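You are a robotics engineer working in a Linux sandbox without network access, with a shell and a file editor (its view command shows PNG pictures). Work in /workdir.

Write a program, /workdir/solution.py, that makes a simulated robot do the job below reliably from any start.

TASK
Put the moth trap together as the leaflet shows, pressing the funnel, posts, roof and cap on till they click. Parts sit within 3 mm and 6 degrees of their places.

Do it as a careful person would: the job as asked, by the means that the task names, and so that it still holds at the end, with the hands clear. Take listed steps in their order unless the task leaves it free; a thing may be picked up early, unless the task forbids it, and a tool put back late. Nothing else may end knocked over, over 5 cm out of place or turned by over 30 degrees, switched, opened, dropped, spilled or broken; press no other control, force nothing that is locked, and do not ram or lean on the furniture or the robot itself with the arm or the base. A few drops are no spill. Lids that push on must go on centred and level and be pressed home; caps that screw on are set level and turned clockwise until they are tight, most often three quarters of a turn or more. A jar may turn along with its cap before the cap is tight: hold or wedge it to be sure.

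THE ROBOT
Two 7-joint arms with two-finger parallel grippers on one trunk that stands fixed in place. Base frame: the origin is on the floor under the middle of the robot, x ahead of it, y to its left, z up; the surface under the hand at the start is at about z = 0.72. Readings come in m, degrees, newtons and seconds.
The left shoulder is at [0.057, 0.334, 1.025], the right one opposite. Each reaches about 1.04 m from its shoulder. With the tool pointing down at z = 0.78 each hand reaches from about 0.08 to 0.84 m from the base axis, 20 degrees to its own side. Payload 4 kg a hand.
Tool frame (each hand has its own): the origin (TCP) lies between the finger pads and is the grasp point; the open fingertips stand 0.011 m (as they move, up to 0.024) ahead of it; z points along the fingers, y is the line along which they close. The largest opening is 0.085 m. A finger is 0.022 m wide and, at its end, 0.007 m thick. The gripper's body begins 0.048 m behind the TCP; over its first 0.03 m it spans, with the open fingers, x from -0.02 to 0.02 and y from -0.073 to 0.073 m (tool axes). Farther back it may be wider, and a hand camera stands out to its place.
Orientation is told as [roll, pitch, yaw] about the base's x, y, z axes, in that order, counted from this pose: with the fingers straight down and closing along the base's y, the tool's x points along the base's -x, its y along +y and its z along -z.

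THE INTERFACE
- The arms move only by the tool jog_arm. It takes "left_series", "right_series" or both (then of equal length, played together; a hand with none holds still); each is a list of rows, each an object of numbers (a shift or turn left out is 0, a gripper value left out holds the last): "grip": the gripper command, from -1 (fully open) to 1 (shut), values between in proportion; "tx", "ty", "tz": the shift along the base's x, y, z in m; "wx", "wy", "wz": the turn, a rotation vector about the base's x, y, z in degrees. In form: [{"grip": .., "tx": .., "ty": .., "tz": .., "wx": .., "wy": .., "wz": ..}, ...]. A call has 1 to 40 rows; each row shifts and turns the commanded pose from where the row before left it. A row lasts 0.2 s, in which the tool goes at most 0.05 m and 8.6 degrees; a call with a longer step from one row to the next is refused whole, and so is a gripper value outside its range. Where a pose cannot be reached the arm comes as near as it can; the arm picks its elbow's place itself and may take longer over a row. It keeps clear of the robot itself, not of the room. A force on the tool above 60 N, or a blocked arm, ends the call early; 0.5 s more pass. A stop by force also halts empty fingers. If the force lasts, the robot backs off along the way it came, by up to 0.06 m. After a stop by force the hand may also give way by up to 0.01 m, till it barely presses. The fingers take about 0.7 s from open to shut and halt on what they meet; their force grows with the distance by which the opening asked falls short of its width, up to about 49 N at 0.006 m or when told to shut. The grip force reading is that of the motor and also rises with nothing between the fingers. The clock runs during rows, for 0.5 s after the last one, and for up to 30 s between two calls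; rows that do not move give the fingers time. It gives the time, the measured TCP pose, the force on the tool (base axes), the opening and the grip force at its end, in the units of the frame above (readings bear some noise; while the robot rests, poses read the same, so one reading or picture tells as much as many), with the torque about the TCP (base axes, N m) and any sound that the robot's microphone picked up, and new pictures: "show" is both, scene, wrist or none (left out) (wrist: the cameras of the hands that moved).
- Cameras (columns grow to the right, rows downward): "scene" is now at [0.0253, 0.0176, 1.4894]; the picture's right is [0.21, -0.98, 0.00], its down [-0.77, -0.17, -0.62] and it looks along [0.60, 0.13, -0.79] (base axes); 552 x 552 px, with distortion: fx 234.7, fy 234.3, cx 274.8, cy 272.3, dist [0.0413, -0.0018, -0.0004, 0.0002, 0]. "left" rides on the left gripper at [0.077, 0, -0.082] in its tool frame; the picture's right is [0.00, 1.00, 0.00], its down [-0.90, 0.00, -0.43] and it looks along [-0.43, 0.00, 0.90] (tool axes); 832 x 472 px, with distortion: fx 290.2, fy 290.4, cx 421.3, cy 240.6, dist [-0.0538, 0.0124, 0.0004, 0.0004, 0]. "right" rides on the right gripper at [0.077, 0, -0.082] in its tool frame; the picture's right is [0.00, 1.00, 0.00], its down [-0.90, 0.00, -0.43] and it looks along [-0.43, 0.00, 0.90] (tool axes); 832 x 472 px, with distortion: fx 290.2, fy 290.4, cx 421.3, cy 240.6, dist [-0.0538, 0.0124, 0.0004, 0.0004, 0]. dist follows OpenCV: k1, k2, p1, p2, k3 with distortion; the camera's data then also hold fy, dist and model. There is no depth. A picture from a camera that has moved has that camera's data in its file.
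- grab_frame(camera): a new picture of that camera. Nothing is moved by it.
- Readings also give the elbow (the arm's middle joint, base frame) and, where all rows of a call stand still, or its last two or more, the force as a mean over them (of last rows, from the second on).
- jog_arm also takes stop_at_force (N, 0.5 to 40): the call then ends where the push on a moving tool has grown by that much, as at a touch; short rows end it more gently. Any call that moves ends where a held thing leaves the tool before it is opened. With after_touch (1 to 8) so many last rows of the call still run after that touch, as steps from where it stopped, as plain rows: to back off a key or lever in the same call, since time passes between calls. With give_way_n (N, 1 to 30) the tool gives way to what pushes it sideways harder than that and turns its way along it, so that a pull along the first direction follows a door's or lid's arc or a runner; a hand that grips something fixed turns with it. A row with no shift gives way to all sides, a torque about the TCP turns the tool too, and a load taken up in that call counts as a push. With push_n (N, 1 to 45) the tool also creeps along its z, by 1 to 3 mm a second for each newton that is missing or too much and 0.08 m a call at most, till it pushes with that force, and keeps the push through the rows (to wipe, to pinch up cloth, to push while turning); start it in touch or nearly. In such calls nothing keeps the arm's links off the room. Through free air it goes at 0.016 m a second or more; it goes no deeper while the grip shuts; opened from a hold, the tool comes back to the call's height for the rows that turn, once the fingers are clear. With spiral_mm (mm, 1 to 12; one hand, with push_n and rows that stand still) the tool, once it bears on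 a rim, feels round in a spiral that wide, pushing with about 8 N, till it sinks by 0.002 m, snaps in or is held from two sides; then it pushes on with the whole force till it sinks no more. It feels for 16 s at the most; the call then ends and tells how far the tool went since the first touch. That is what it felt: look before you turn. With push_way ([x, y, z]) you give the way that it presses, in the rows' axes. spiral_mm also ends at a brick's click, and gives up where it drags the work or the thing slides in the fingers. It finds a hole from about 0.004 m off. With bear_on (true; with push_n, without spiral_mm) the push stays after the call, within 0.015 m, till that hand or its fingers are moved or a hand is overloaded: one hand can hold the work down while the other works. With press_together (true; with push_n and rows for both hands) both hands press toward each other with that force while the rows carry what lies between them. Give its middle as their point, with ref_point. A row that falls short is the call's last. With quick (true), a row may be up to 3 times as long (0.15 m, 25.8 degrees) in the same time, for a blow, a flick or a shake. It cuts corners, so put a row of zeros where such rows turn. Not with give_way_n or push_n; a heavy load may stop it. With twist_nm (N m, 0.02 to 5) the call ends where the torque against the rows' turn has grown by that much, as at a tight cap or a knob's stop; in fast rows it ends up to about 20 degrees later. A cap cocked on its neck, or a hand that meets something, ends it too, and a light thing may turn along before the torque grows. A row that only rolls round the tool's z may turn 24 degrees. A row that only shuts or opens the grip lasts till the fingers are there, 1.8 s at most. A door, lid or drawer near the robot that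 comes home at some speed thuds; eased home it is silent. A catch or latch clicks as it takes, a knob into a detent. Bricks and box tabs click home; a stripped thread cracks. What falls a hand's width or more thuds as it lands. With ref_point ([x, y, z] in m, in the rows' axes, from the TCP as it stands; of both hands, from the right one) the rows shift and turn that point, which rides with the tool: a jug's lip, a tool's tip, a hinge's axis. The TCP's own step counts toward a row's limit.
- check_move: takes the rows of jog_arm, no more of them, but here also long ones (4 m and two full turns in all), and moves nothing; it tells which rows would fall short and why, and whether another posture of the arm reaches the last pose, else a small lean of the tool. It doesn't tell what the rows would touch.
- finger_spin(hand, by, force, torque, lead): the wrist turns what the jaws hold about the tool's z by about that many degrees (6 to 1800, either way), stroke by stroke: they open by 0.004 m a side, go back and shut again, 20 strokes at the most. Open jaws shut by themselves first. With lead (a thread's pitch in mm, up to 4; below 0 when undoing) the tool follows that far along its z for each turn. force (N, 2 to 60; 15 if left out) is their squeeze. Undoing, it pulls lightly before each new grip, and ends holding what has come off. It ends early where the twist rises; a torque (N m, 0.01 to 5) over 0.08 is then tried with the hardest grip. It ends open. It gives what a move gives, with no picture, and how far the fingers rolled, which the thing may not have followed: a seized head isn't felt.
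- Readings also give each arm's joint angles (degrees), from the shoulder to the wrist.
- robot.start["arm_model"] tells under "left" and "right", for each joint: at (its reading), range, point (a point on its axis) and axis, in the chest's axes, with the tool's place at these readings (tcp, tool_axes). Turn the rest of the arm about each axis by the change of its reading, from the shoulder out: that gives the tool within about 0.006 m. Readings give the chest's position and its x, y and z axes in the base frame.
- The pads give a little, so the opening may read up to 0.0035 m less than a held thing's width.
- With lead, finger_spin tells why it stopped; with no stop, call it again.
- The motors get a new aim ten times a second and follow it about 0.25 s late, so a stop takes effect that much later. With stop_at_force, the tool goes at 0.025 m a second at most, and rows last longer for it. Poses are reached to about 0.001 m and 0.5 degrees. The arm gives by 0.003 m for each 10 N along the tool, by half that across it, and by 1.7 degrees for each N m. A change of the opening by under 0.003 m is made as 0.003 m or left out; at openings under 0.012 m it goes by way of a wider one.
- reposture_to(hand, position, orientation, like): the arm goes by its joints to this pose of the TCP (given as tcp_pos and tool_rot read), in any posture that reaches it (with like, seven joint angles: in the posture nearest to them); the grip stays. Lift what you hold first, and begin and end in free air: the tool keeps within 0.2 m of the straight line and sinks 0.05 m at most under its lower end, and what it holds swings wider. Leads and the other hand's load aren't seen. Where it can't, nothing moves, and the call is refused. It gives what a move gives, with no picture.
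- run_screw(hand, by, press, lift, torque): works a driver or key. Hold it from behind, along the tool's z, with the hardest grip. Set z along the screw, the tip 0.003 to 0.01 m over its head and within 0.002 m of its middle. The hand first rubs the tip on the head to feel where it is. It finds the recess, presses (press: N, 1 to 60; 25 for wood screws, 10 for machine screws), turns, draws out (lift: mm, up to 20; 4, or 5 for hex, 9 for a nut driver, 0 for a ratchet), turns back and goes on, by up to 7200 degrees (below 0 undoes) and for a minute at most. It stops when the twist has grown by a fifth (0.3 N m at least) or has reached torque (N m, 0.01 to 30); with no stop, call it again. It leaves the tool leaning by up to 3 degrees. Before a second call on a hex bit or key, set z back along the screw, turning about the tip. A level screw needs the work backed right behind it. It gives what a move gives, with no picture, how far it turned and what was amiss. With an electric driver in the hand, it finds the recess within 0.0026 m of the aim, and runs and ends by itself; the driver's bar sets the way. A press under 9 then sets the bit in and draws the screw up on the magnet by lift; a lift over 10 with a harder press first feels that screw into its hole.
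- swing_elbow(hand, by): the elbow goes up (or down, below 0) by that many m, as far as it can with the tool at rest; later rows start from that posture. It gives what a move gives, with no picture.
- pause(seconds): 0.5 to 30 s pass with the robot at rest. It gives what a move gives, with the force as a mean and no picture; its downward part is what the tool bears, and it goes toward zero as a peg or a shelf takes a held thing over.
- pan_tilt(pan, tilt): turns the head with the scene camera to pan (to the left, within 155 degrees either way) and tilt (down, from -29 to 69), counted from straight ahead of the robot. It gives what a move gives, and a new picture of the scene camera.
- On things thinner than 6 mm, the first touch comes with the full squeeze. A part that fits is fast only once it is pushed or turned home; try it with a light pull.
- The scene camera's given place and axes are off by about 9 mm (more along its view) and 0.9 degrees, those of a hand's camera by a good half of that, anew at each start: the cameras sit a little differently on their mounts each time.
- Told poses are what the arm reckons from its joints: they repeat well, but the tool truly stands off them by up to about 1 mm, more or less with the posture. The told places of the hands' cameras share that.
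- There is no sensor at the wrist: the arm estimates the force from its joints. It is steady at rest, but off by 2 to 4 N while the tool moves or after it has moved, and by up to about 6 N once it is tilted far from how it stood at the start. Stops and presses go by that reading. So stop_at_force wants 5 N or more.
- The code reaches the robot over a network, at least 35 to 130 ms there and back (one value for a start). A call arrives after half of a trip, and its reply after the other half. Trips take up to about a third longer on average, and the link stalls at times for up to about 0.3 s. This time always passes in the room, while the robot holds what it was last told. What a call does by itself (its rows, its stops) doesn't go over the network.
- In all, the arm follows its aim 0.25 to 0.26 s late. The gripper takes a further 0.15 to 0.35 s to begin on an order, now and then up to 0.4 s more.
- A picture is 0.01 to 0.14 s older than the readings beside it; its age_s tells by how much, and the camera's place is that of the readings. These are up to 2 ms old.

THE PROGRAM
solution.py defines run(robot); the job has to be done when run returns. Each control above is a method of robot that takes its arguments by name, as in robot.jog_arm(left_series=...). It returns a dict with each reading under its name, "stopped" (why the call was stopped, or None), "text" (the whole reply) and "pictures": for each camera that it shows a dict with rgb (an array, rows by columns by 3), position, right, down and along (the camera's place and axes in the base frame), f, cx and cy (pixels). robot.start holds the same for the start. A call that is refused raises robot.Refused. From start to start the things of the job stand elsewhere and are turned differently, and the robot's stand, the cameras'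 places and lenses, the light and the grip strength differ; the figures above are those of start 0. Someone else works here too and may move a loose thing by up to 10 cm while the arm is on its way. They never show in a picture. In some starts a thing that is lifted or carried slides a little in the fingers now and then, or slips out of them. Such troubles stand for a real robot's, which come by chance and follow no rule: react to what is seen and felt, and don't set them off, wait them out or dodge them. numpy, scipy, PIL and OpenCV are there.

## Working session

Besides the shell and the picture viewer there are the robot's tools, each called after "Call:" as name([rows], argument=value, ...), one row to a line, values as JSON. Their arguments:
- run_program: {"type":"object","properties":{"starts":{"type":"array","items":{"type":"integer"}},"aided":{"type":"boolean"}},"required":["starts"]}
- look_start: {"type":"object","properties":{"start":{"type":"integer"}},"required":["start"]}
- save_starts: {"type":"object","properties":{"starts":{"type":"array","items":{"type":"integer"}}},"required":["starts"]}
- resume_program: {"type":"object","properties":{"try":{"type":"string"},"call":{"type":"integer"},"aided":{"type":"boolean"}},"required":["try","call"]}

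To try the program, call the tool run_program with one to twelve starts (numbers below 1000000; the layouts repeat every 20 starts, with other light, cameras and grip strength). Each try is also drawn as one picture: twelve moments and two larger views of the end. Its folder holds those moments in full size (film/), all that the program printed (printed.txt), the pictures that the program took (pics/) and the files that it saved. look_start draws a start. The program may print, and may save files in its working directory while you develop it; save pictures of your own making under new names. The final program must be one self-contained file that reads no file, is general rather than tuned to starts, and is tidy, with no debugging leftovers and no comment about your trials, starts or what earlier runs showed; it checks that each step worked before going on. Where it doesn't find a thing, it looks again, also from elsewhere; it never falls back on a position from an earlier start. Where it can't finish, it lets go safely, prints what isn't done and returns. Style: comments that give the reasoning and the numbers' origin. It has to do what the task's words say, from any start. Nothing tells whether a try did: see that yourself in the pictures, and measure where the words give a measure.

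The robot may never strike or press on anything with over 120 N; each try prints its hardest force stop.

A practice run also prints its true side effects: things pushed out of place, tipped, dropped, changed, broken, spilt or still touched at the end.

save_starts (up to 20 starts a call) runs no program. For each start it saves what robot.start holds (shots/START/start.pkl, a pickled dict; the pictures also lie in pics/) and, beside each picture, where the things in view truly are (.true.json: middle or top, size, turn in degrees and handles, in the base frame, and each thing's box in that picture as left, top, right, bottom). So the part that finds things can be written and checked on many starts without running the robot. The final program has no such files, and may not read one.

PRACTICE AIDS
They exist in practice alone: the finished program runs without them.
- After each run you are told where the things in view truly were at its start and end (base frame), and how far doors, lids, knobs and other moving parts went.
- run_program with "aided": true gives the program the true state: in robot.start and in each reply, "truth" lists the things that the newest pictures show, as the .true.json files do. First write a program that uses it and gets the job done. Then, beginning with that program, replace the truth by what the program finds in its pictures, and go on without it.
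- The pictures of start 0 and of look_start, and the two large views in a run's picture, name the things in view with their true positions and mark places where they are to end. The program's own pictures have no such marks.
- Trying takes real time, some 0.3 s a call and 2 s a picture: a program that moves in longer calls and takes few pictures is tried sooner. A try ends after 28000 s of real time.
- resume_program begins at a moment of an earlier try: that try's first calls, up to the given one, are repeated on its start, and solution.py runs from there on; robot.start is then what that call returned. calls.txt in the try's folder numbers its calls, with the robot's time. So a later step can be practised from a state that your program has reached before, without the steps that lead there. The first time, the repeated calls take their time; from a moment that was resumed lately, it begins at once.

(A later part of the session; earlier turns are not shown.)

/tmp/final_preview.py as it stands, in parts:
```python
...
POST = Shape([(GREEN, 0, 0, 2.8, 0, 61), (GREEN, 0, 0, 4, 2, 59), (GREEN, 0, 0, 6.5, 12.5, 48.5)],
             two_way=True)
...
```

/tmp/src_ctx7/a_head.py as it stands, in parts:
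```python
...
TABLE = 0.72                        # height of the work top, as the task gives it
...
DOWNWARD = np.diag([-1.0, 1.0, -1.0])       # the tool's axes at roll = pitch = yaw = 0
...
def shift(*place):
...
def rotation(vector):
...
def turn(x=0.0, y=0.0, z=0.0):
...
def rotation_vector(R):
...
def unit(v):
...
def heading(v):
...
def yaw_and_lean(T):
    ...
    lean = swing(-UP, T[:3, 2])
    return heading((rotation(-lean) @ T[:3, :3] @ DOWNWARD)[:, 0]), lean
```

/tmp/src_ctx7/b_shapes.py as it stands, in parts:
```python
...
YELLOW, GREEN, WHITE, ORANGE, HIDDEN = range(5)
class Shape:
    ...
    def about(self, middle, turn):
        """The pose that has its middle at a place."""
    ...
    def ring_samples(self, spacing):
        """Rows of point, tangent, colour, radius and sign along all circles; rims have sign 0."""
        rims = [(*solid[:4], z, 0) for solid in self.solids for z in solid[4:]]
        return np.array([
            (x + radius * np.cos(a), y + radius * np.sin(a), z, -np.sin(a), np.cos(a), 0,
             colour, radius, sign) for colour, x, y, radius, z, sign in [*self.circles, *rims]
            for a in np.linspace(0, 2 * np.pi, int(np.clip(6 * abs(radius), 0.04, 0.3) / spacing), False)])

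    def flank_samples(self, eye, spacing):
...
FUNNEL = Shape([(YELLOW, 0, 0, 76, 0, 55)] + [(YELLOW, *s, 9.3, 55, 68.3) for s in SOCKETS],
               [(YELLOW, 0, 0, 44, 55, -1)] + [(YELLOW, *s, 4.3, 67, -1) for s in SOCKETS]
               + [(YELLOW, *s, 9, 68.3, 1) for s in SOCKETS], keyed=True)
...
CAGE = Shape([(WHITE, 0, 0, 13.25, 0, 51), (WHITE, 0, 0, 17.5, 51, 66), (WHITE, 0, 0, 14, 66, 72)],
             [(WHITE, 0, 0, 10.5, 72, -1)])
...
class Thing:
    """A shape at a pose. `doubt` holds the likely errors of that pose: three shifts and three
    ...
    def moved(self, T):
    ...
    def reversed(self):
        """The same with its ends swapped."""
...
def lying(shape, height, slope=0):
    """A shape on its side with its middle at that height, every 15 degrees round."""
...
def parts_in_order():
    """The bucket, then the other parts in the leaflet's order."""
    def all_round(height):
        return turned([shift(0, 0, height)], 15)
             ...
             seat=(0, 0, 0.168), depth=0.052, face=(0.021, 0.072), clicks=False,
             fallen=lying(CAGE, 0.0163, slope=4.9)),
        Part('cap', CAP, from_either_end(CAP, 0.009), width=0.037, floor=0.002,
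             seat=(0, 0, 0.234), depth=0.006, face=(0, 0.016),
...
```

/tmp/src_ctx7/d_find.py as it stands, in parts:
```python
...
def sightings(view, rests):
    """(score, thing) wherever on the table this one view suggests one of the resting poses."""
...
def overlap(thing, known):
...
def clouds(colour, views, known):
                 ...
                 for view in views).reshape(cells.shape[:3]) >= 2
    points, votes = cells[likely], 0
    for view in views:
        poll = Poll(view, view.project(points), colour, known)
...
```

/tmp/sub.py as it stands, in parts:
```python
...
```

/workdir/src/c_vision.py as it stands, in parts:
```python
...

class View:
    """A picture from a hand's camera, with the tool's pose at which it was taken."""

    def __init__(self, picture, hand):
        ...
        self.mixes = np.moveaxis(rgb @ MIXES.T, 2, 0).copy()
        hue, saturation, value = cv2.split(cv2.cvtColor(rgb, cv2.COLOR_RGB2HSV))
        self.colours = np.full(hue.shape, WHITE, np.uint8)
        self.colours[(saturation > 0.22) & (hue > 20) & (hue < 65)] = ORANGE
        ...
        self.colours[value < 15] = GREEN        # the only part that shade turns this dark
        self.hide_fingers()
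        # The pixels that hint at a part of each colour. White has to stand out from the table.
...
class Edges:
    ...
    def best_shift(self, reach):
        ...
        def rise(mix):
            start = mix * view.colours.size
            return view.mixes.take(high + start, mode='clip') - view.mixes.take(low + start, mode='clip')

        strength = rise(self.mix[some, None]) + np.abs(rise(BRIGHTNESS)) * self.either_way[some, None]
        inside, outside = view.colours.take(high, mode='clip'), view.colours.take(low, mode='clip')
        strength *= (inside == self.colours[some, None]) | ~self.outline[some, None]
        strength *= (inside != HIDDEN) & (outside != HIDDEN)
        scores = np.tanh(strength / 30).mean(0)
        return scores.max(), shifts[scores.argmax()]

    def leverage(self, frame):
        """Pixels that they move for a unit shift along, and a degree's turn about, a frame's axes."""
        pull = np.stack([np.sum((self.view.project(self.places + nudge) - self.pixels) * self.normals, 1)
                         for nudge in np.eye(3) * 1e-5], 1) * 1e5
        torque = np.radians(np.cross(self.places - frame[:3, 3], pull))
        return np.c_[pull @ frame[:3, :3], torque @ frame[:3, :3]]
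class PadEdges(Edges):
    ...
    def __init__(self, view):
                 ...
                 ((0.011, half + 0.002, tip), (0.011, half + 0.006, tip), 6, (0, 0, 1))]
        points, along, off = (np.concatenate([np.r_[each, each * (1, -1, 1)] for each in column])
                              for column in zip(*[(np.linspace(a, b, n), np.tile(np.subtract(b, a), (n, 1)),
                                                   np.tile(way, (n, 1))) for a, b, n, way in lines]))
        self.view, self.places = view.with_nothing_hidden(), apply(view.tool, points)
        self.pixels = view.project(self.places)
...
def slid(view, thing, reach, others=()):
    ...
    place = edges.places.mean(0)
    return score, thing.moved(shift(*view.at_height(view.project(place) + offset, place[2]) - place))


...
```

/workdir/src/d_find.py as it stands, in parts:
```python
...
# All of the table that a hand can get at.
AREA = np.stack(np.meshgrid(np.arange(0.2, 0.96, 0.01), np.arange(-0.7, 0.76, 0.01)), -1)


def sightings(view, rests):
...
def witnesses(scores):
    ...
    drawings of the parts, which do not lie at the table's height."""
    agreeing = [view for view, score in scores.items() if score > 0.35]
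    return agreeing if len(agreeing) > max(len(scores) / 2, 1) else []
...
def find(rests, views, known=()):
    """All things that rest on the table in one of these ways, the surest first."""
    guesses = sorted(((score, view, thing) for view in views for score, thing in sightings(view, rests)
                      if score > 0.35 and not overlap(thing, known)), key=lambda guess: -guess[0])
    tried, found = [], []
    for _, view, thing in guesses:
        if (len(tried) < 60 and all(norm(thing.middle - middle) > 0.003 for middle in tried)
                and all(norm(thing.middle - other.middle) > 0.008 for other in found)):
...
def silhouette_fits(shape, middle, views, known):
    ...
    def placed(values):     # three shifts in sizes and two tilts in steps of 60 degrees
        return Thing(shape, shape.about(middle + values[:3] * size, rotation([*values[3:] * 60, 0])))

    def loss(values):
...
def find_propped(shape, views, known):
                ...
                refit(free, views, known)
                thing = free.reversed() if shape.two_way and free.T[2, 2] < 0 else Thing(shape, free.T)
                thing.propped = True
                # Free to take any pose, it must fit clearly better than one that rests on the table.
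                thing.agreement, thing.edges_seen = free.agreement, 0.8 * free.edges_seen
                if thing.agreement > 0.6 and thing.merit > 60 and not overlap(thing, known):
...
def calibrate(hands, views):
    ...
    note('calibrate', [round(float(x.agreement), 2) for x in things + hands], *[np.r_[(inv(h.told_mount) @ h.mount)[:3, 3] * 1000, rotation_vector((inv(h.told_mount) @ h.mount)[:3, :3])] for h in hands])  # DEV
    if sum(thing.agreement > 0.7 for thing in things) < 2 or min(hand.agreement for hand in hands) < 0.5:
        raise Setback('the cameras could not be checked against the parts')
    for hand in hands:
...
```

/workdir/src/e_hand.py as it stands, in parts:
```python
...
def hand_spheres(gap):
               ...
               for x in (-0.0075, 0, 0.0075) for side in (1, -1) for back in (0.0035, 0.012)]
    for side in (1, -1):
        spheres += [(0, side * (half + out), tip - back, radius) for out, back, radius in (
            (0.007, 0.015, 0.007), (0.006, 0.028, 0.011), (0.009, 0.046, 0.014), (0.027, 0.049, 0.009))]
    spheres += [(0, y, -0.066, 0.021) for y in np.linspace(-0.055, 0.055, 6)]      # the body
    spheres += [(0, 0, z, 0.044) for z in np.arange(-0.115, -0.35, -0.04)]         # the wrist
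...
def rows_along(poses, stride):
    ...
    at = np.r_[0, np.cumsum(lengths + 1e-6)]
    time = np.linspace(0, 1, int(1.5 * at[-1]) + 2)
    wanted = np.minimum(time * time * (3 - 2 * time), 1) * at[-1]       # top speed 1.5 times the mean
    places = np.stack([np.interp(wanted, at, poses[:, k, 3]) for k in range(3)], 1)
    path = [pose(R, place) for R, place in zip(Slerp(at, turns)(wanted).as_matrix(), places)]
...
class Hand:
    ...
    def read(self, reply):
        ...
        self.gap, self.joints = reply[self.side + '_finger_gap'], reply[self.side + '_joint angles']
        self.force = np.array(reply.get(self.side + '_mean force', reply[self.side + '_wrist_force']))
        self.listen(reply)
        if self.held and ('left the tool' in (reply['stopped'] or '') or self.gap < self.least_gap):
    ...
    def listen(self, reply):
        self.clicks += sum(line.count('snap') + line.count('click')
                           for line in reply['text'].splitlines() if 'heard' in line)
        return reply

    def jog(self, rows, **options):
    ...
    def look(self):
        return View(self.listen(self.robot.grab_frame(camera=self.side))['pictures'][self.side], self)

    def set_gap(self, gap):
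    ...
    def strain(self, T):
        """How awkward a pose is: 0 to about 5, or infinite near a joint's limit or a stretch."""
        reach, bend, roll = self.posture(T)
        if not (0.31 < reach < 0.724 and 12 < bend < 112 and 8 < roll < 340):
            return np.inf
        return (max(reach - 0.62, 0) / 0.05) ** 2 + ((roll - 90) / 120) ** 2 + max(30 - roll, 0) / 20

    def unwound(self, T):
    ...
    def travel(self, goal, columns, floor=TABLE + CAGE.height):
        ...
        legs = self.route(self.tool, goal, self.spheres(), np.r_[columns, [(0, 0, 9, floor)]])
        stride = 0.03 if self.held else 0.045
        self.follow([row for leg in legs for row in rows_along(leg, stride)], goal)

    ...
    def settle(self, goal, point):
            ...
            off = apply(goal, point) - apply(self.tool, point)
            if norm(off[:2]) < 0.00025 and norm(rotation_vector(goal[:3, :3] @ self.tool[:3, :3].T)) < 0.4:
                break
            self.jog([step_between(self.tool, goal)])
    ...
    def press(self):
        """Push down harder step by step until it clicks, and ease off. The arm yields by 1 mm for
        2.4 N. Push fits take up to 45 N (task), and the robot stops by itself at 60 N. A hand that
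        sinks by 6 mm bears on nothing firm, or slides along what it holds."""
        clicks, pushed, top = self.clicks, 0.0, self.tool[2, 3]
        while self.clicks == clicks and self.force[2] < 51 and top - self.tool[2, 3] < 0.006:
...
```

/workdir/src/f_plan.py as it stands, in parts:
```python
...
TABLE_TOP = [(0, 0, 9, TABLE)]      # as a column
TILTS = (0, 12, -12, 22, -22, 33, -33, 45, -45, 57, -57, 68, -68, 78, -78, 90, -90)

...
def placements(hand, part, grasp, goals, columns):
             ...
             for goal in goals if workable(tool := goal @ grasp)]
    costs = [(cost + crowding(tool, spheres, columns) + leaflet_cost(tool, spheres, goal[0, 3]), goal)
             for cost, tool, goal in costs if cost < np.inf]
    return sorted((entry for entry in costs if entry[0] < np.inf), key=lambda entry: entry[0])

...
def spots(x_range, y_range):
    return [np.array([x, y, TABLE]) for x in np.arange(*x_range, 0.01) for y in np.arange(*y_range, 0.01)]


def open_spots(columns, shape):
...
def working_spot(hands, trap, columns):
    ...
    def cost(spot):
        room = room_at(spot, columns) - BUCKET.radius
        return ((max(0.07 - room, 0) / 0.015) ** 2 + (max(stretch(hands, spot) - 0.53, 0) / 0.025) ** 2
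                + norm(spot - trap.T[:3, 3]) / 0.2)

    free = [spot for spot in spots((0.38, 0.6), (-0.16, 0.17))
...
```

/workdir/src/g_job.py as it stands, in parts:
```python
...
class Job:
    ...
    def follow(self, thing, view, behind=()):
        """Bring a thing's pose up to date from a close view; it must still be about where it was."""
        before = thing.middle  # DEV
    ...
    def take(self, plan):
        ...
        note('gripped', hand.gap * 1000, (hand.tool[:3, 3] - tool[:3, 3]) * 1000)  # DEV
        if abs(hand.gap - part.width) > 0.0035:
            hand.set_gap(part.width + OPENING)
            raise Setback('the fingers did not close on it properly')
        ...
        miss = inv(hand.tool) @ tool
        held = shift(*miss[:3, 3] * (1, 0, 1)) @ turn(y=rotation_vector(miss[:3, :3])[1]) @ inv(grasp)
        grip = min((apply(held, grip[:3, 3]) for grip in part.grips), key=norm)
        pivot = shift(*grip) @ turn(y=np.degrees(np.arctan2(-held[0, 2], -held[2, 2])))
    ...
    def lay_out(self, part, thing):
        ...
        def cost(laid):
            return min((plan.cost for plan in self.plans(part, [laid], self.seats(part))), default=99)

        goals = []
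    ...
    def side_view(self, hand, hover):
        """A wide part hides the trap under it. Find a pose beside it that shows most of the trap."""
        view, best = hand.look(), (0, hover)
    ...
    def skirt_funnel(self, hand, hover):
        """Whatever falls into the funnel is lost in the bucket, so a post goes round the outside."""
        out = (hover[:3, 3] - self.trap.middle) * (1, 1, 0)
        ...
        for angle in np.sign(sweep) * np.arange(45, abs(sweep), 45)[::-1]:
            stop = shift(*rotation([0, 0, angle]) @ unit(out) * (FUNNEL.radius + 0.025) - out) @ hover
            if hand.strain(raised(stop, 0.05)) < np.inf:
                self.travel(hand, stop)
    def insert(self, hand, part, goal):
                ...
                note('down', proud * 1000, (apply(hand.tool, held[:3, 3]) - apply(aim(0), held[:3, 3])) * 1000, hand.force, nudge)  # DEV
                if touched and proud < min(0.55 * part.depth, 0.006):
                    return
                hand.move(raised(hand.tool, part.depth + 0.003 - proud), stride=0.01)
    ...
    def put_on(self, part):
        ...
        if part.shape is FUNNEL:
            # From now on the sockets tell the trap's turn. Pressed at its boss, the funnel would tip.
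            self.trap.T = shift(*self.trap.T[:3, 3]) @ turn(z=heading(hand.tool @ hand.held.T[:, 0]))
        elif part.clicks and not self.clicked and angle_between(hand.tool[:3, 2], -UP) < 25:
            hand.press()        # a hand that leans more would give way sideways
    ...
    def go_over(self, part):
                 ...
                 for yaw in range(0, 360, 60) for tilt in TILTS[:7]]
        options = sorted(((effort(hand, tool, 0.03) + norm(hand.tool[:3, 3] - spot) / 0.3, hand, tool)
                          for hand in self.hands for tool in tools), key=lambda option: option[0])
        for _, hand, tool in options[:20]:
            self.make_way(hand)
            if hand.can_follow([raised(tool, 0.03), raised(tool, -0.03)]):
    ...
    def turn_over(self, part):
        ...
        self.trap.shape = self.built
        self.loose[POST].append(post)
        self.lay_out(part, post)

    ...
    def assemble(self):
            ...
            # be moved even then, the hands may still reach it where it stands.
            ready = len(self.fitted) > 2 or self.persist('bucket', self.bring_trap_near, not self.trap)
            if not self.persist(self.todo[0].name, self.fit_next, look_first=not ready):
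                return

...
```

```bash
cd /workdir && cp -r src /tmp/src_pretidy && cat > /tmp/e.py <<'E'
exec(open('/workdir/dev/sub.py').read())
# ---- shapes
sub('b_shapes.py',"""            for a in np.linspace(0, 2 * np.pi, int(np.clip(6 * abs(radius), 0.04, 0.3) / spacing), False)])
""","""            for count in [int(np.clip(6 * abs(radius), 0.04, 0.3) / spacing)]
            for a in np.linspace(0, 2 * np.pi, count, endpoint=False)])
""")
sub('b_shapes.py','''        """Rows of point, tangent, colour, radius and sign along all circles; rims have sign 0."""
''','''        """Rows of point, tangent, colour, radius and sign along all circles; rims have sign 0.
        Small circles get more than their share of points, and large ones fewer."""
''')
sub('b_shapes.py','''    """The bucket, then the other parts in the leaflet's order."""
''','''    """The bucket, then the other parts in the leaflet's order. The heights follow from the sizes
    above: each seat is where the part's shoulder meets the one below it."""
''')
sub('b_shapes.py',"""             fallen=lying(CAGE, 0.0163, slope=4.9)),
""","""             fallen=lying(CAGE, 0.0163, slope=4.9)),        # on its collar and its tip
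""")
# ---- vision
between('c_vision.py',"        self.colours = np.full(hue.shape, WHITE","        self.hide_fingers()","""        self.colours = colour_classes(rgb)
""")
sub('c_vision.py',"        hue, saturation, value = cv2.split(cv2.cvtColor(rgb, cv2.COLOR_RGB2HSV))\n","")
sub('c_vision.py',"""class View:
""",'''def colour_classes(rgb):
    """The wood of the rack has a hue of about 35 degrees, the yellow parts 50 and the green ones
    140. The table, once made grey, has a saturation under 0.1."""
    hue, saturation, value = cv2.split(cv2.cvtColor(rgb, cv2.COLOR_RGB2HSV))
    colours = np.full(hue.shape, WHITE, np.uint8)
    colours[(saturation > 0.22) & (hue > 20) & (hue < 65)] = ORANGE
    colours[(saturation > 0.3) & (hue > 50 - 14 * saturation) & (hue < 70)] = YELLOW
    # Glossy green mirrors the yellow around it, which turns its dark flanks olive, and the lamps,
    # which turn it pale. It is also the only colour that shade turns nearly black.
    colours[(saturation > 0.2) & (hue >= np.where(value < 60, 55, 70)) & (hue < 170)] = GREEN
    colours[(saturation > 0.12) & (hue > 110) & (hue < 175) & (value > 100)] = GREEN
    colours[value < 15] = GREEN
    return colours


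class View:
''')
sub('c_vision.py',"""            start = mix * view.colours.size
            return view.mixes.take(high + start, mode='clip') - view.mixes.take(low + start, mode='clip')

        strength = rise(self.mix[some, None]) + np.abs(rise(BRIGHTNESS)) * self.either_way[some, None]
""","""            values = view.mixes.take(np.array([high, low]) + mix * view.colours.size, mode='clip')
            return values[0] - values[1]

        strength = rise(self.mix[some, None])
        strength += np.abs(rise(BRIGHTNESS)) * self.either_way[some, None]
""")
sub('c_vision.py',"""        scores = np.tanh(strength / 30).mean(0)
""","""        scores = np.tanh(strength / 30).mean(0)     # a step of 30 grey levels is a clear edge
""")
between('c_vision.py','        """Pixels that they move for a unit shift','        torque = ','''        """Pixels they move for a unit shift along, and a degree's turn about, a frame's axes."""
        moves = [self.view.project(self.places + nudge) - self.pixels for nudge in np.eye(3) * 1e-5]
        pull = np.sum(moves * self.normals, 2).T * 1e5
''')
between('c_vision.py',"        points, along, off = (np.concatenate","        self.view, self.places = view.with_nothing_hidden()","""        one_pad = np.array([(point, np.subtract(end, begin), way)
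                            for begin, end, count, way in lines
                            for point in np.linspace(begin, end, count)])
        points, along, off = np.r_[one_pad, one_pad * (1, -1, 1)].swapaxes(0, 1)
""")
sub('c_vision.py',"""    return score, thing.moved(shift(*view.at_height(view.project(place) + offset, place[2]) - place))
""","""    seen_at = view.at_height(view.project(place) + offset, place[2])
    return score, thing.moved(shift(*seen_at - place))
""")
# ---- finding
sub('d_find.py',"""    guesses = sorted(((score, view, thing) for view in views for score, thing in sightings(view, rests)
                      if score > 0.35 and not overlap(thing, known)), key=lambda guess: -guess[0])
    tried, found = [], []
    for _, view, thing in guesses:
""","""    guesses = [(score, view, thing) for view in views for score, thing in sightings(view, rests)
               if score > LIKELY and not overlap(thing, known)]
    tried, found = [], []
    for _, view, thing in sorted(guesses, key=lambda guess: -guess[0]):
""")
sub('d_find.py',"if score > 0.35]","if score > LIKELY]")
sub('d_find.py',"""np.arange(-0.7, 0.76, 0.01)), -1)
""","""np.arange(-0.7, 0.76, 0.01)), -1)
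LIKELY = 0.35       # a score that is worth a closer look: about a third of the edges show clearly
""")
sub('d_find.py',"""        return Thing(shape, shape.about(middle + values[:3] * size, rotation([*values[3:] * 60, 0])))
""","""        tilt = rotation([*values[3:] * 60, 0])
        return Thing(shape, shape.about(middle + values[:3] * size, tilt))
""")
sub('d_find.py',"""                thing = free.reversed() if shape.two_way and free.T[2, 2] < 0 else Thing(shape, free.T)
                thing.propped = True
                # Free to take any pose, it must fit clearly better than one that rests on the table.
""","""                inverted = shape.two_way and free.T[2, 2] < 0
                thing = free.reversed() if inverted else Thing(shape, free.T)
                thing.propped = True
                # Free to take any pose, it must fit clearly better than one resting on the table.
""")
sub('d_find.py',"""    if sum(thing.agreement > 0.7 for thing in things) < 2 or min(hand.agreement for hand in hands) < 0.5:
""","""    if (sum(thing.agreement > 0.7 for thing in things) < 2
            or min(hand.agreement for hand in hands) < 0.5):
""")
# ---- moving
sub('e_hand.py',"""    for side in (1, -1):
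        spheres += [(0, side * (half + out), tip - back, radius) for out, back, radius in (
            (0.007, 0.015, 0.007), (0.006, 0.028, 0.011), (0.009, 0.046, 0.014), (0.027, 0.049, 0.009))]
""","""    spheres += [(0, side * (half + out), tip - back, radius) for side in (1, -1)
                for out, back, radius in ((0.007, 0.015, 0.007), (0.006, 0.028, 0.011),
                                          (0.009, 0.046, 0.014), (0.027, 0.049, 0.009))]
""")
sub('e_hand.py',"""    time = np.linspace(0, 1, int(1.5 * at[-1]) + 2)
    wanted = np.minimum(time * time * (3 - 2 * time), 1) * at[-1]       # top speed 1.5 times the mean
""","""    time = np.linspace(0, 1, int(1.5 * at[-1]) + 2)     # the top speed is 1.5 times the mean
    wanted = np.minimum(time * time * (3 - 2 * time), 1) * at[-1]
""")
sub('e_hand.py',"""        self.force = np.array(reply.get(self.side + '_mean force', reply[self.side + '_wrist_force']))
""","""        self.force = reply.get(self.side + '_mean force', reply[self.side + '_wrist_force'])
""")
sub('e_hand.py',"""        return View(self.listen(self.robot.grab_frame(camera=self.side))['pictures'][self.side], self)
""","""        reply = self.robot.grab_frame(camera=self.side)
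        self.listen(reply)
        return View(reply['pictures'][self.side], self)
""")
sub('e_hand.py',"""if 'heard' in line)
        return reply
""","""if 'heard' in line)
""")
sub('e_hand.py',"""        return (max(reach - 0.62, 0) / 0.05) ** 2 + ((roll - 90) / 120) ** 2 + max(30 - roll, 0) / 20
""","""        return ((max(reach - 0.62, 0) / 0.05) ** 2 + ((roll - 90) / 120) ** 2
                + max(30 - roll, 0) / 20)
""")
sub('e_hand.py','''        """How awkward a pose is: 0 to about 5, or infinite near a joint's limit or a stretch."""
''','''        """How awkward a pose is: 0 to about 5, or infinite near the limits of the elbow and the
        wrist in the arm's model. Fully stretched, the wrist is 0.735 from the shoulder."""
''')
sub('e_hand.py',"""            if norm(off[:2]) < 0.00025 and norm(rotation_vector(goal[:3, :3] @ self.tool[:3, :3].T)) < 0.4:
""","""            askew = rotation_vector(goal[:3, :3] @ self.tool[:3, :3].T)
            if norm(off[:2]) < 0.00025 and norm(askew) < 0.4:
""")
between('e_hand.py','        """Push down harder step by step','        clicks, pushed, top','''        """Push down harder step by step until it clicks, and ease off. The arm gives by 3 mm for
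        10 N, push fits take up to 45 N, and the robot stops by itself at 60 N (task). A hand that
        sinks by 6 mm bears on nothing firm, or slides along what it holds."""
''')
sub('e_hand.py',"""        stride = 0.03 if self.held else 0.045
""","""        stride = 0.03 if self.held else 0.045       # a row may be 0.05 long; a load goes slower
""")
# ---- planning
sub('f_plan.py',"""    costs = [(cost + crowding(tool, spheres, columns) + leaflet_cost(tool, spheres, goal[0, 3]), goal)
             for cost, tool, goal in costs if cost < np.inf]
""","""    costs = [(cost + crowding(tool, spheres, columns) + leaflet_cost(tool, spheres, goal[0, 3]),
              goal) for cost, tool, goal in costs if cost < np.inf]
""")
sub('f_plan.py',"""    return [np.array([x, y, TABLE]) for x in np.arange(*x_range, 0.01) for y in np.arange(*y_range, 0.01)]
""","""    return [np.array([x, y, TABLE])
            for x in np.arange(*x_range, 0.01) for y in np.arange(*y_range, 0.01)]
""")
sub('f_plan.py',"""        return ((max(0.07 - room, 0) / 0.015) ** 2 + (max(stretch(hands, spot) - 0.53, 0) / 0.025) ** 2
                + norm(spot - trap.T[:3, 3]) / 0.2)
""","""        return ((max(0.07 - room, 0) / 0.015) ** 2         # 70 mm is half the hand's width
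                + (max(stretch(hands, spot) - 0.53, 0) / 0.025) ** 2
                + norm(spot - trap.T[:3, 3]) / 0.2)
""")
sub('f_plan.py',"""TILTS = (0, 12,""","""# Leans of the hand about its jaws' line, the least first. Costs below are in no unit: 1 stands for
# a slight drawback, such as a lean of 15 degrees.
TILTS = (0, 12,""")
# ---- job
sub('g_job.py','''"""Bring a thing's pose up to date from a close view; it must still be about where it was."""''','''"""Bring a thing's pose up to date from a close view; it must be about where it was."""''')
sub('g_job.py',"""        held = shift(*miss[:3, 3] * (1, 0, 1)) @ turn(y=rotation_vector(miss[:3, :3])[1]) @ inv(grasp)
""","""        miss = shift(*miss[:3, 3] * (1, 0, 1)) @ turn(y=rotation_vector(miss[:3, :3])[1])
        held = miss @ inv(grasp)
""")
sub('g_job.py',"""        if abs(hand.gap - part.width) > 0.0035:
""","""        if abs(hand.gap - part.width) > 0.0035:     # the most that the pads give (task)
""")
sub('g_job.py',"""            return min((plan.cost for plan in self.plans(part, [laid], self.seats(part))), default=99)
""","""            onward = self.plans(part, [laid], self.seats(part))
            return min((plan.cost for plan in onward), default=np.inf)
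""")
sub('g_job.py','"""A wide part hides the trap under it. Find a pose beside it that shows most of the trap."""','"""A wide part hides the trap under it. Find the pose beside it that shows it best."""')
sub('g_job.py','"""Whatever falls into the funnel is lost in the bucket, so a post goes round the outside."""','"""What falls into the funnel is lost in the bucket, so a post goes round the outside."""')
sub('g_job.py',"""            stop = shift(*rotation([0, 0, angle]) @ unit(out) * (FUNNEL.radius + 0.025) - out) @ hover
""","""            beside = rotation([0, 0, angle]) @ unit(out) * (FUNNEL.radius + 0.025)
            stop = shift(*beside - out) @ hover
""")
sub('g_job.py',"""            # From now on the sockets tell the trap's turn. Pressed at its boss, the funnel would tip.
            self.trap.T = shift(*self.trap.T[:3, 3]) @ turn(z=heading(hand.tool @ hand.held.T[:, 0]))
""","""            # From now on the sockets tell the trap's turn. The funnel is pressed later, at its
            # middle: pressed at the boss by which it is held, it would tip.
            yaw = heading(hand.tool @ hand.held.T[:, 0])
            self.trap.T = shift(*self.trap.T[:3, 3]) @ turn(z=yaw)
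""")
sub('g_job.py',"""        options = sorted(((effort(hand, tool, 0.03) + norm(hand.tool[:3, 3] - spot) / 0.3, hand, tool)
                          for hand in self.hands for tool in tools), key=lambda option: option[0])
        for _, hand, tool in options[:20]:
""","""        options = [(effort(hand, tool, 0.03) + norm(hand.tool[:3, 3] - spot) / 0.3, hand, tool)
                   for hand in self.hands for tool in tools]
        for _, hand, tool in sorted(options, key=lambda option: option[0])[:20]:
""")
sub('g_job.py',"""            ready = len(self.fitted) > 2 or self.persist('bucket', self.bring_trap_near, not self.trap)
""","""            ready = len(self.fitted) > 2 or self.persist('bucket', self.bring_trap_near,
                                                         look_first=self.trap is None)
""")
sub('g_job.py',"""                if touched and proud < min(0.55 * part.depth, 0.006):
""","""                if touched and proud < min(0.55 * part.depth, 0.006):   # nearer seat than rim
""")
sub('a_head.py',"""    return heading((rotation(-lean) @ T[:3, :3] @ DOWNWARD)[:, 0]), lean

""","""    return heading((rotation(-lean) @ T[:3, :3] @ DOWNWARD)[:, 0]), lean
""")
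E
python /tmp/e.py && dev/build.sh -f && awk 'length>100{print FNR": "length": "$0}' solution.py; grep -n -B3 -A3 '^# ------' solution.py | cat -A | cut -c1-60 | head -70; sed -n 1,50p src/c_vision.py
```

```text
1681 solution.py
34-    """The arm fell short of its goal, though nothing was
35-$
36-$
37:# -------------------------------------------------------
38-$
39-def pose(rotation=np.eye(3), place=(0, 0, 0)):$
40-    T = np.eye(4)$
--$
94-    return heading((rotation(-lean) @ T[:3, :3] @ DOWNWAR
95-$
96-$
97:# -------------------------------------------------------
98-$
99-YELLOW, GREEN, WHITE, ORANGE, HIDDEN = range(5)$
100-$
--$
311-             fallen=lying(CAP, 0.0185))]$
312-$
313-$
314:# ------------------------------------------------------
315-$
316-# Weights of red, green and blue. The first three mixes 
317-# or white part, the next three across the holes and ste
--$
632-    adjust([thing], views, behind=others)$
633-$
634-$
635:# ------------------------------------------------------
636-$
637-# All of the table that a hand can get at.$
638-AREA = np.stack(np.meshgrid(np.arange(0.2, 0.96, 0.01), 
--$
834-    return np.c_[cells[orange, :2], np.tile((0.008, TABL
835-$
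836-$
837:# ------------------------------------------------------
838-$
839-HOME_JOINTS = [-44, 13, -30, 93, 7, 76, 138]    # elbow 
840-OPENING = 0.024     # the jaws come down 12 mm clear of 
--$
1074-        self.move(raised(self.tool, held.columns()[:, 3
1075-$
1076-$
1077:# -----------------------------------------------------
1078-$
1079-TABLE_TOP = [(0, 0, 9, TABLE)]      # as a column$
1080-# Leans of the hand about its jaws' line, the least fir
--$
1200-    return min(free, key=cost, default=None)$
1201-$
1202-$
1203:# -----------------------------------------------------
1204-$
1205-# x, y, z and yaw of the left hand for looking over the
1206-# quarter turn between them tells the camera's offset o

# ---------------------------------------------------------------------------------- seeing

# Weights of red, green and blue. The first three mixes rise across the outline of a yellow, green
# or white part, the next three across the holes and steps on its faces. The last is brightness.
MIXES = np.float32([[0.4, 0.4, -0.8], [-1, 0.5, 0], [0, 0, 0],
                    [0.5, 0.5, -0.3], [-1, 1.5, 0], [0.3, 0.5, 0.2]])
BRIGHTNESS = 5


def fingertip(gap):
    """How far the fingertips stand ahead of the TCP; the linkage swings them back as it opens."""
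    return np.interp(gap, [0, 0.015, 0.04, 0.06, 0.085], [0.0237, 0.024, 0.0223, 0.0189, 0.0107])


def colour_classes(rgb):
    """The wood of the rack has a hue of about 35 degrees, the yellow parts 50 and the green ones
    140. The table, once made grey, has a saturation under 0.1."""
    hue, saturation, value = cv2.split(cv2.cvtColor(rgb, cv2.COLOR_RGB2HSV))
    colours = np.full(hue.shape, WHITE, np.uint8)
    colours[(saturation > 0.22) & (hue > 20) & (hue < 65)] = ORANGE
    colours[(saturation > 0.3) & (hue > 50 - 14 * saturation) & (hue < 70)] = YELLOW
    # Glossy green mirrors the yellow around it, which turns its dark flanks olive, and the lamps,
    # which turn it pale. It is also the only colour that shade turns nearly black.
    colours[(saturation > 0.2) & (hue >= np.where(value < 60, 55, 70)) & (hue < 170)] = GREEN
    colours[(saturation > 0.12) & (hue > 110) & (hue < 175) & (value > 100)] = GREEN
    colours[value < 15] = GREEN
    return colours


class View:
    """A picture from a hand's camera, with the tool's pose at which it was taken."""

    def __init__(self, picture, hand):
        self.hand, self.tool, self.gap = hand, hand.tool, hand.gap
        self.focal = np.array([picture['f'], picture['fy']])
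        self.centre, self.lens = np.array([picture['cx'], picture['cy']]), picture['dist']
        rgb = picture['rgb'].astype(np.float32)
        self.size = np.array(rgb.shape[1::-1])
        # The table fills most of any picture: making it mid grey takes out the colour cast.
        pale = (rgb.max(2) > 50) & (rgb.min(2) > 0.6 * rgb.max(2))
        rgb = cv2.GaussianBlur(rgb * (128 / np.median(rgb[pale], 0)), (0, 0), 0.6)
        self.mixes = np.moveaxis(rgb @ MIXES.T, 2, 0).copy()
        self.colours = colour_classes(rgb)
        self.hide_fingers()
        # The pixels that hint at a part of each colour. White has to stand out from the table.
        self.hints = [self.colours == colour for colour in (YELLOW, GREEN, WHITE)]
        self.hints[WHITE] &= cv2.morphologyEx(self.mixes[BRIGHTNESS], cv2.MORPH_TOPHAT,
                                              np.ones((45, 45))) > 30
```

```bash
cd /workdir && export OMP_NUM_THREADS=1 OPENBLAS_NUM_THREADS=1 && cat > /tmp/e.py <<'E'
exec(open('/workdir/dev/sub.py').read())
sub('g_job.py',"        self.loose[POST].append(post)\n","        self.loose.setdefault(POST, []).append(post)\n")
sub('d_find.py',"""    points, votes = cells[likely], 0
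""","""    if not likely.any():
        return []
    points, votes = cells[likely], 0
""")
E
python /tmp/e.py; cat > /tmp/hue.py <<'E'
exec(open('/workdir/dev/off.py').read())
out={k:[] for k in (YELLOW,GREEN,ORANGE,WHITE)}
for run in sorted(glob.glob('/workdir/runs/039_*')):
    L=pickle.load(open(run+'/log.pkl','rb'))
    n,kw,r=[x for x in L if x[0]=='grab_frame'][2]
    rgb=cv2.imdecode(r['pictures'][kw['camera']]['rgb'],cv2.IMREAD_COLOR).astype(np.float32)
    pale = (rgb.max(2) > 50) & (rgb.min(2) > 0.6 * rgb.max(2))
    rgb = cv2.GaussianBlur(rgb * (128 / np.median(rgb[pale], 0)), (0, 0), 0.6)
    h,s,v=cv2.split(cv2.cvtColor(rgb, cv2.COLOR_RGB2HSV)); c=colour_classes(rgb)
    for k in out:
        m=(c==k)&(v>60)&((s>.35) if k!=WHITE else pale)
        out[k].append(np.median(h[m]) if k!=WHITE else np.percentile(s[m],90))
for k in out: print(k,np.round(out[k],2))
E
python /tmp/hue.py & python dev/replay.py 039_start146 > /tmp/new146.txt 2>&1; wait; grep -vE "^(cap:|The moth|Not fitted)" /tmp/new146.txt | tr -s ' ' > /tmp/a.txt; tr -s ' ' < runs/039_start146/notes.txt > /tmp/b.txt; wc -l /tmp/a.txt /tmp/b.txt; diff /tmp/a.txt /tmp/b.txt | head -20
```

```text
0 [50.69 51.34 48.74 52.33 52.83 50.2  50.03 49.52 51.71 51.23 47.55 51.09]
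1 [142.41 142.78 144.65 145.38 144.12 143.56 144.13 147.23 142.99 146.26 142.69 145.44]
3 [34.8  37.45 32.6  33.81 37.11 34.22 34.33 33.52 36.65 35.63 34.28 33.27]
2 [0.1  0.12 0.12 0.1  0.09 0.13 0.1  0.14 0.09 0.11 0.09 0.1 ]
  130 /tmp/a.txt
  129 /tmp/b.txt
  259 total
14c14
< 47 down 0.95 [ 0.35 -0.47 0.98] [1.5, -3.0, 0.7] (0, 0)
---
> 47 down 0.95 [ 0.35 -0.47 0.98] [ 1.5 -3. 0.7] (0, 0)
18,23c18,23
< 57 press 3.0 0.3 [-0.26, 1.17, 6.86] 0
< 58 press 6.0 0.4 [-0.12, 2.19, 12.08] 0
< 59 press 9.0 0.5 [-1.43, 3.25, 17.0] 0
< 60 press 12.0 0.5 [-1.84, 3.88, 20.59] 0
< 61 press 15.0 0.6 [-3.04, 4.97, 25.85] 0
< 62 press 18.0 1.7 [-4.81, 6.4, 28.9] 1
---
> 57 press 3.0 0.3 [-0.26 1.17 6.86] 0
> 58 press 6.0 0.4 [-0.12 2.19 12.08] 0
> 59 press 9.0 0.5 [-1.43 3.25 17. ] 0
> 60 press 12.0 0.5 [-1.84 3.88 20.59] 0
> 61 press 15.0 0.6 [-3.04 4.97 25.85] 0
> 62 press 18.0 1.7 [-4.81 6.4 28.9 ] 1
32,39c32,39
< 82 down 0.75 [0.23 0.19 0.76] [-1.0, -0.3, 1.7] (0, 0)
```

```bash
cd /workdir && diff <(grep -vE " (press|down) " /tmp/a.txt) <(grep -vE " (press|down) " /tmp/b.txt; echo) | head; cat > /tmp/e.py <<'E'
exec(open('/workdir/dev/sub.py').read())
sub('c_vision.py',"""    140. The table, once made grey, has a saturation under 0.1.""","""    145. The table, once made grey, has a saturation of up to about 0.1.""")
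E
python /tmp/e.py; dev/build.sh -f; cp solution.py /tmp/final_v1.py; sed -n '1203,1330p' solution.py
```

```text
89a90
> 
1683 solution.py


# --------------------------------------------------------------------------------- the job

# x, y, z and yaw of the left hand for looking over the table; the right hand mirrors them. The
# quarter turn between them tells the camera's offset on the hand from the places of the parts.
VIEWPOINTS = np.array([(0.42, 0.22, 1.08, 10), (0.60, 0.20, 1.04, 15),
                       (0.55, -0.02, 1.04, 90), (0.55, 0.20, 1.04, 100)])
OTHER_VIEWPOINTS = np.array([(0, 0, 0, 0), (-0.03, 0.1, 0, 20), (-0.09, -0.04, 0.02, 35)])
# While one hand holds a part, the other looks only for the trap, which stands near the middle.
TRAP_VIEWPOINTS = np.array([(0.38, 0.12, 1.1, 10), (0.5, 0.03, 1.08, 0), (0.36, -0.08, 1.1, 0)])
# An opening takes a part that is up to about 1 mm off. Where it does not, the part is tapped round
# the aim, in three rounds with a fresh measure each: mm along and across the camera's view.
NUDGES = ([(0, 0), (1.2, 0), (-1.2, 0)], [(0, 0), (0, 1.2), (0, -1.2)],
          [(1.3, 1.3), (-1.3, -1.3), (1.3, -1.3), (-1.3, 1.3)])
ATTEMPTS = 10


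class Job:
    def __init__(self, robot):
        self.robot = robot
        self.hands = [Hand(robot, side) for side in ('left', 'right')]
        bucket, *self.todo = parts_in_order()
        self.fitted = [bucket]
        self.built = BUCKET         # the shape of the fitted parts
        self.trap = None            # those as a Thing, with the next part if it sits on them
        self.loose = {}             # for each shape, the Things of it on the table
        self.blocks = np.zeros((0, 4))
        self.surveys = 0
        self.may_be_upside_down = False

    # What is where

    def things(self, without=None):
        known = [None if self.holds_trap else self.trap, *itertools.chain(*self.loose.values())]
        return [thing for thing in known if thing and thing is not without]

    def columns(self, without=None):
        return np.concatenate([self.blocks] + [thing.columns() for thing in self.things(without)])

    @property
    def holder(self):
        return next((hand for hand in self.hands if hand.held), None)

    @property
    def holds_trap(self):
        return self.holder and self.holder.held.shape is self.built

    @property
    def next_is_on(self):
        return self.trap.shape is not self.built

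    def make_way(self, hand):
        for other in self.hands:
            if other is not hand:
                other.go_home(self.columns())

    def travel(self, hand, goal, **options):
        self.make_way(hand)
        hand.travel(goal, self.columns(), **options)

    def survey(self):
        """Look over the table with the empty hands, from other places each time."""
        points = VIEWPOINTS + OTHER_VIEWPOINTS[self.surveys % len(OTHER_VIEWPOINTS)]
        self.surveys += 1
        views = []
        for hand in self.hands:
            if not hand.held:
                self.make_way(None)
                for k, (x, y, z, yaw) in enumerate(TRAP_VIEWPOINTS if self.holder else points):
                    self.travel(hand, tool_pose((x, y * hand.outward, z), yaw * hand.outward))
                    if k == 0 and not hand.calibrated:
                        hand.set_gap(0.085)
                        find_pads(hand.look())
                    elif hand.gap > 0.003:
                        hand.set_gap(0)         # shut fingers hide least
                    views.append(hand.look())
        if not self.hands[0].calibrated:
            calibrate(self.hands, views)
        self.find_trap(views)
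        if not self.holder:
            self.find_loose(views)
            self.blocks = orange_columns(views, self.things())

    def find_trap(self, views):
        """The next part may be on it already, if it was let go or fell just over its seat."""
        part = self.todo[0]
        grown = self.built.joined(part.shape, part.seat)
        # The three sockets look alike, so search from the turn that it had last.
        last = turn(z=heading(self.trap.T[:, 0]) if self.trap else 0)
        found = distinct(find([Thing(self.built, last)], views) + find([Thing(grown, last)], views))
        if not found:
            raise Setback('the bucket is not to be seen')
        trap = self.trap = found[0]
        trap.shape = grown if not self.holder and self.sits(part, views) else self.built

    def find_loose(self, views):
        earlier, self.loose = self.loose, {}
        missing = self.todo[1:] if self.next_is_on else self.todo
        for part in sorted(missing, key=lambda part: -part.shape.radius):
            if part.shape not in self.loose:
                wanted = sum(other.shape is part.shape for other in missing)
                found = find([part.upright or Thing(part.shape)], views, self.things())
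                if part.fallen and (self.surveys > 1 or len(found) < wanted):
                    found = distinct(found + find(part.fallen, views, self.things()))
                sure = [thing for thing in found if thing.agreement > 0.78]
                if self.surveys > 1 and len(sure) < wanted:
                    found = distinct(found + find_propped(part.shape, views, self.things() + sure))
                self.loose[part.shape] = [
                    right_way_round(thing, views, self.things(), earlier.get(part.shape, []))
                    for thing in found[:wanted]]

    def follow(self, thing, view, behind=()):
        """Bring a thing's pose up to date from a close view; it must be about where it was."""
        thing.T = slid(view, thing, 20, behind)[1].T
        refit(thing, [view], behind)
        if thing.agreement < 0.45 or thing.edges_seen < 25:
            raise Setback('it is not where it was')
        return view

    # Taking and setting down

    def plans(self, part, things, goals):
        return [plan for thing in things
                for plan in plans(self.hands, part, thing, goals, self.columns(thing))]

    def choose(self, options):
        """The cheapest plan that the arm can really follow."""
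```

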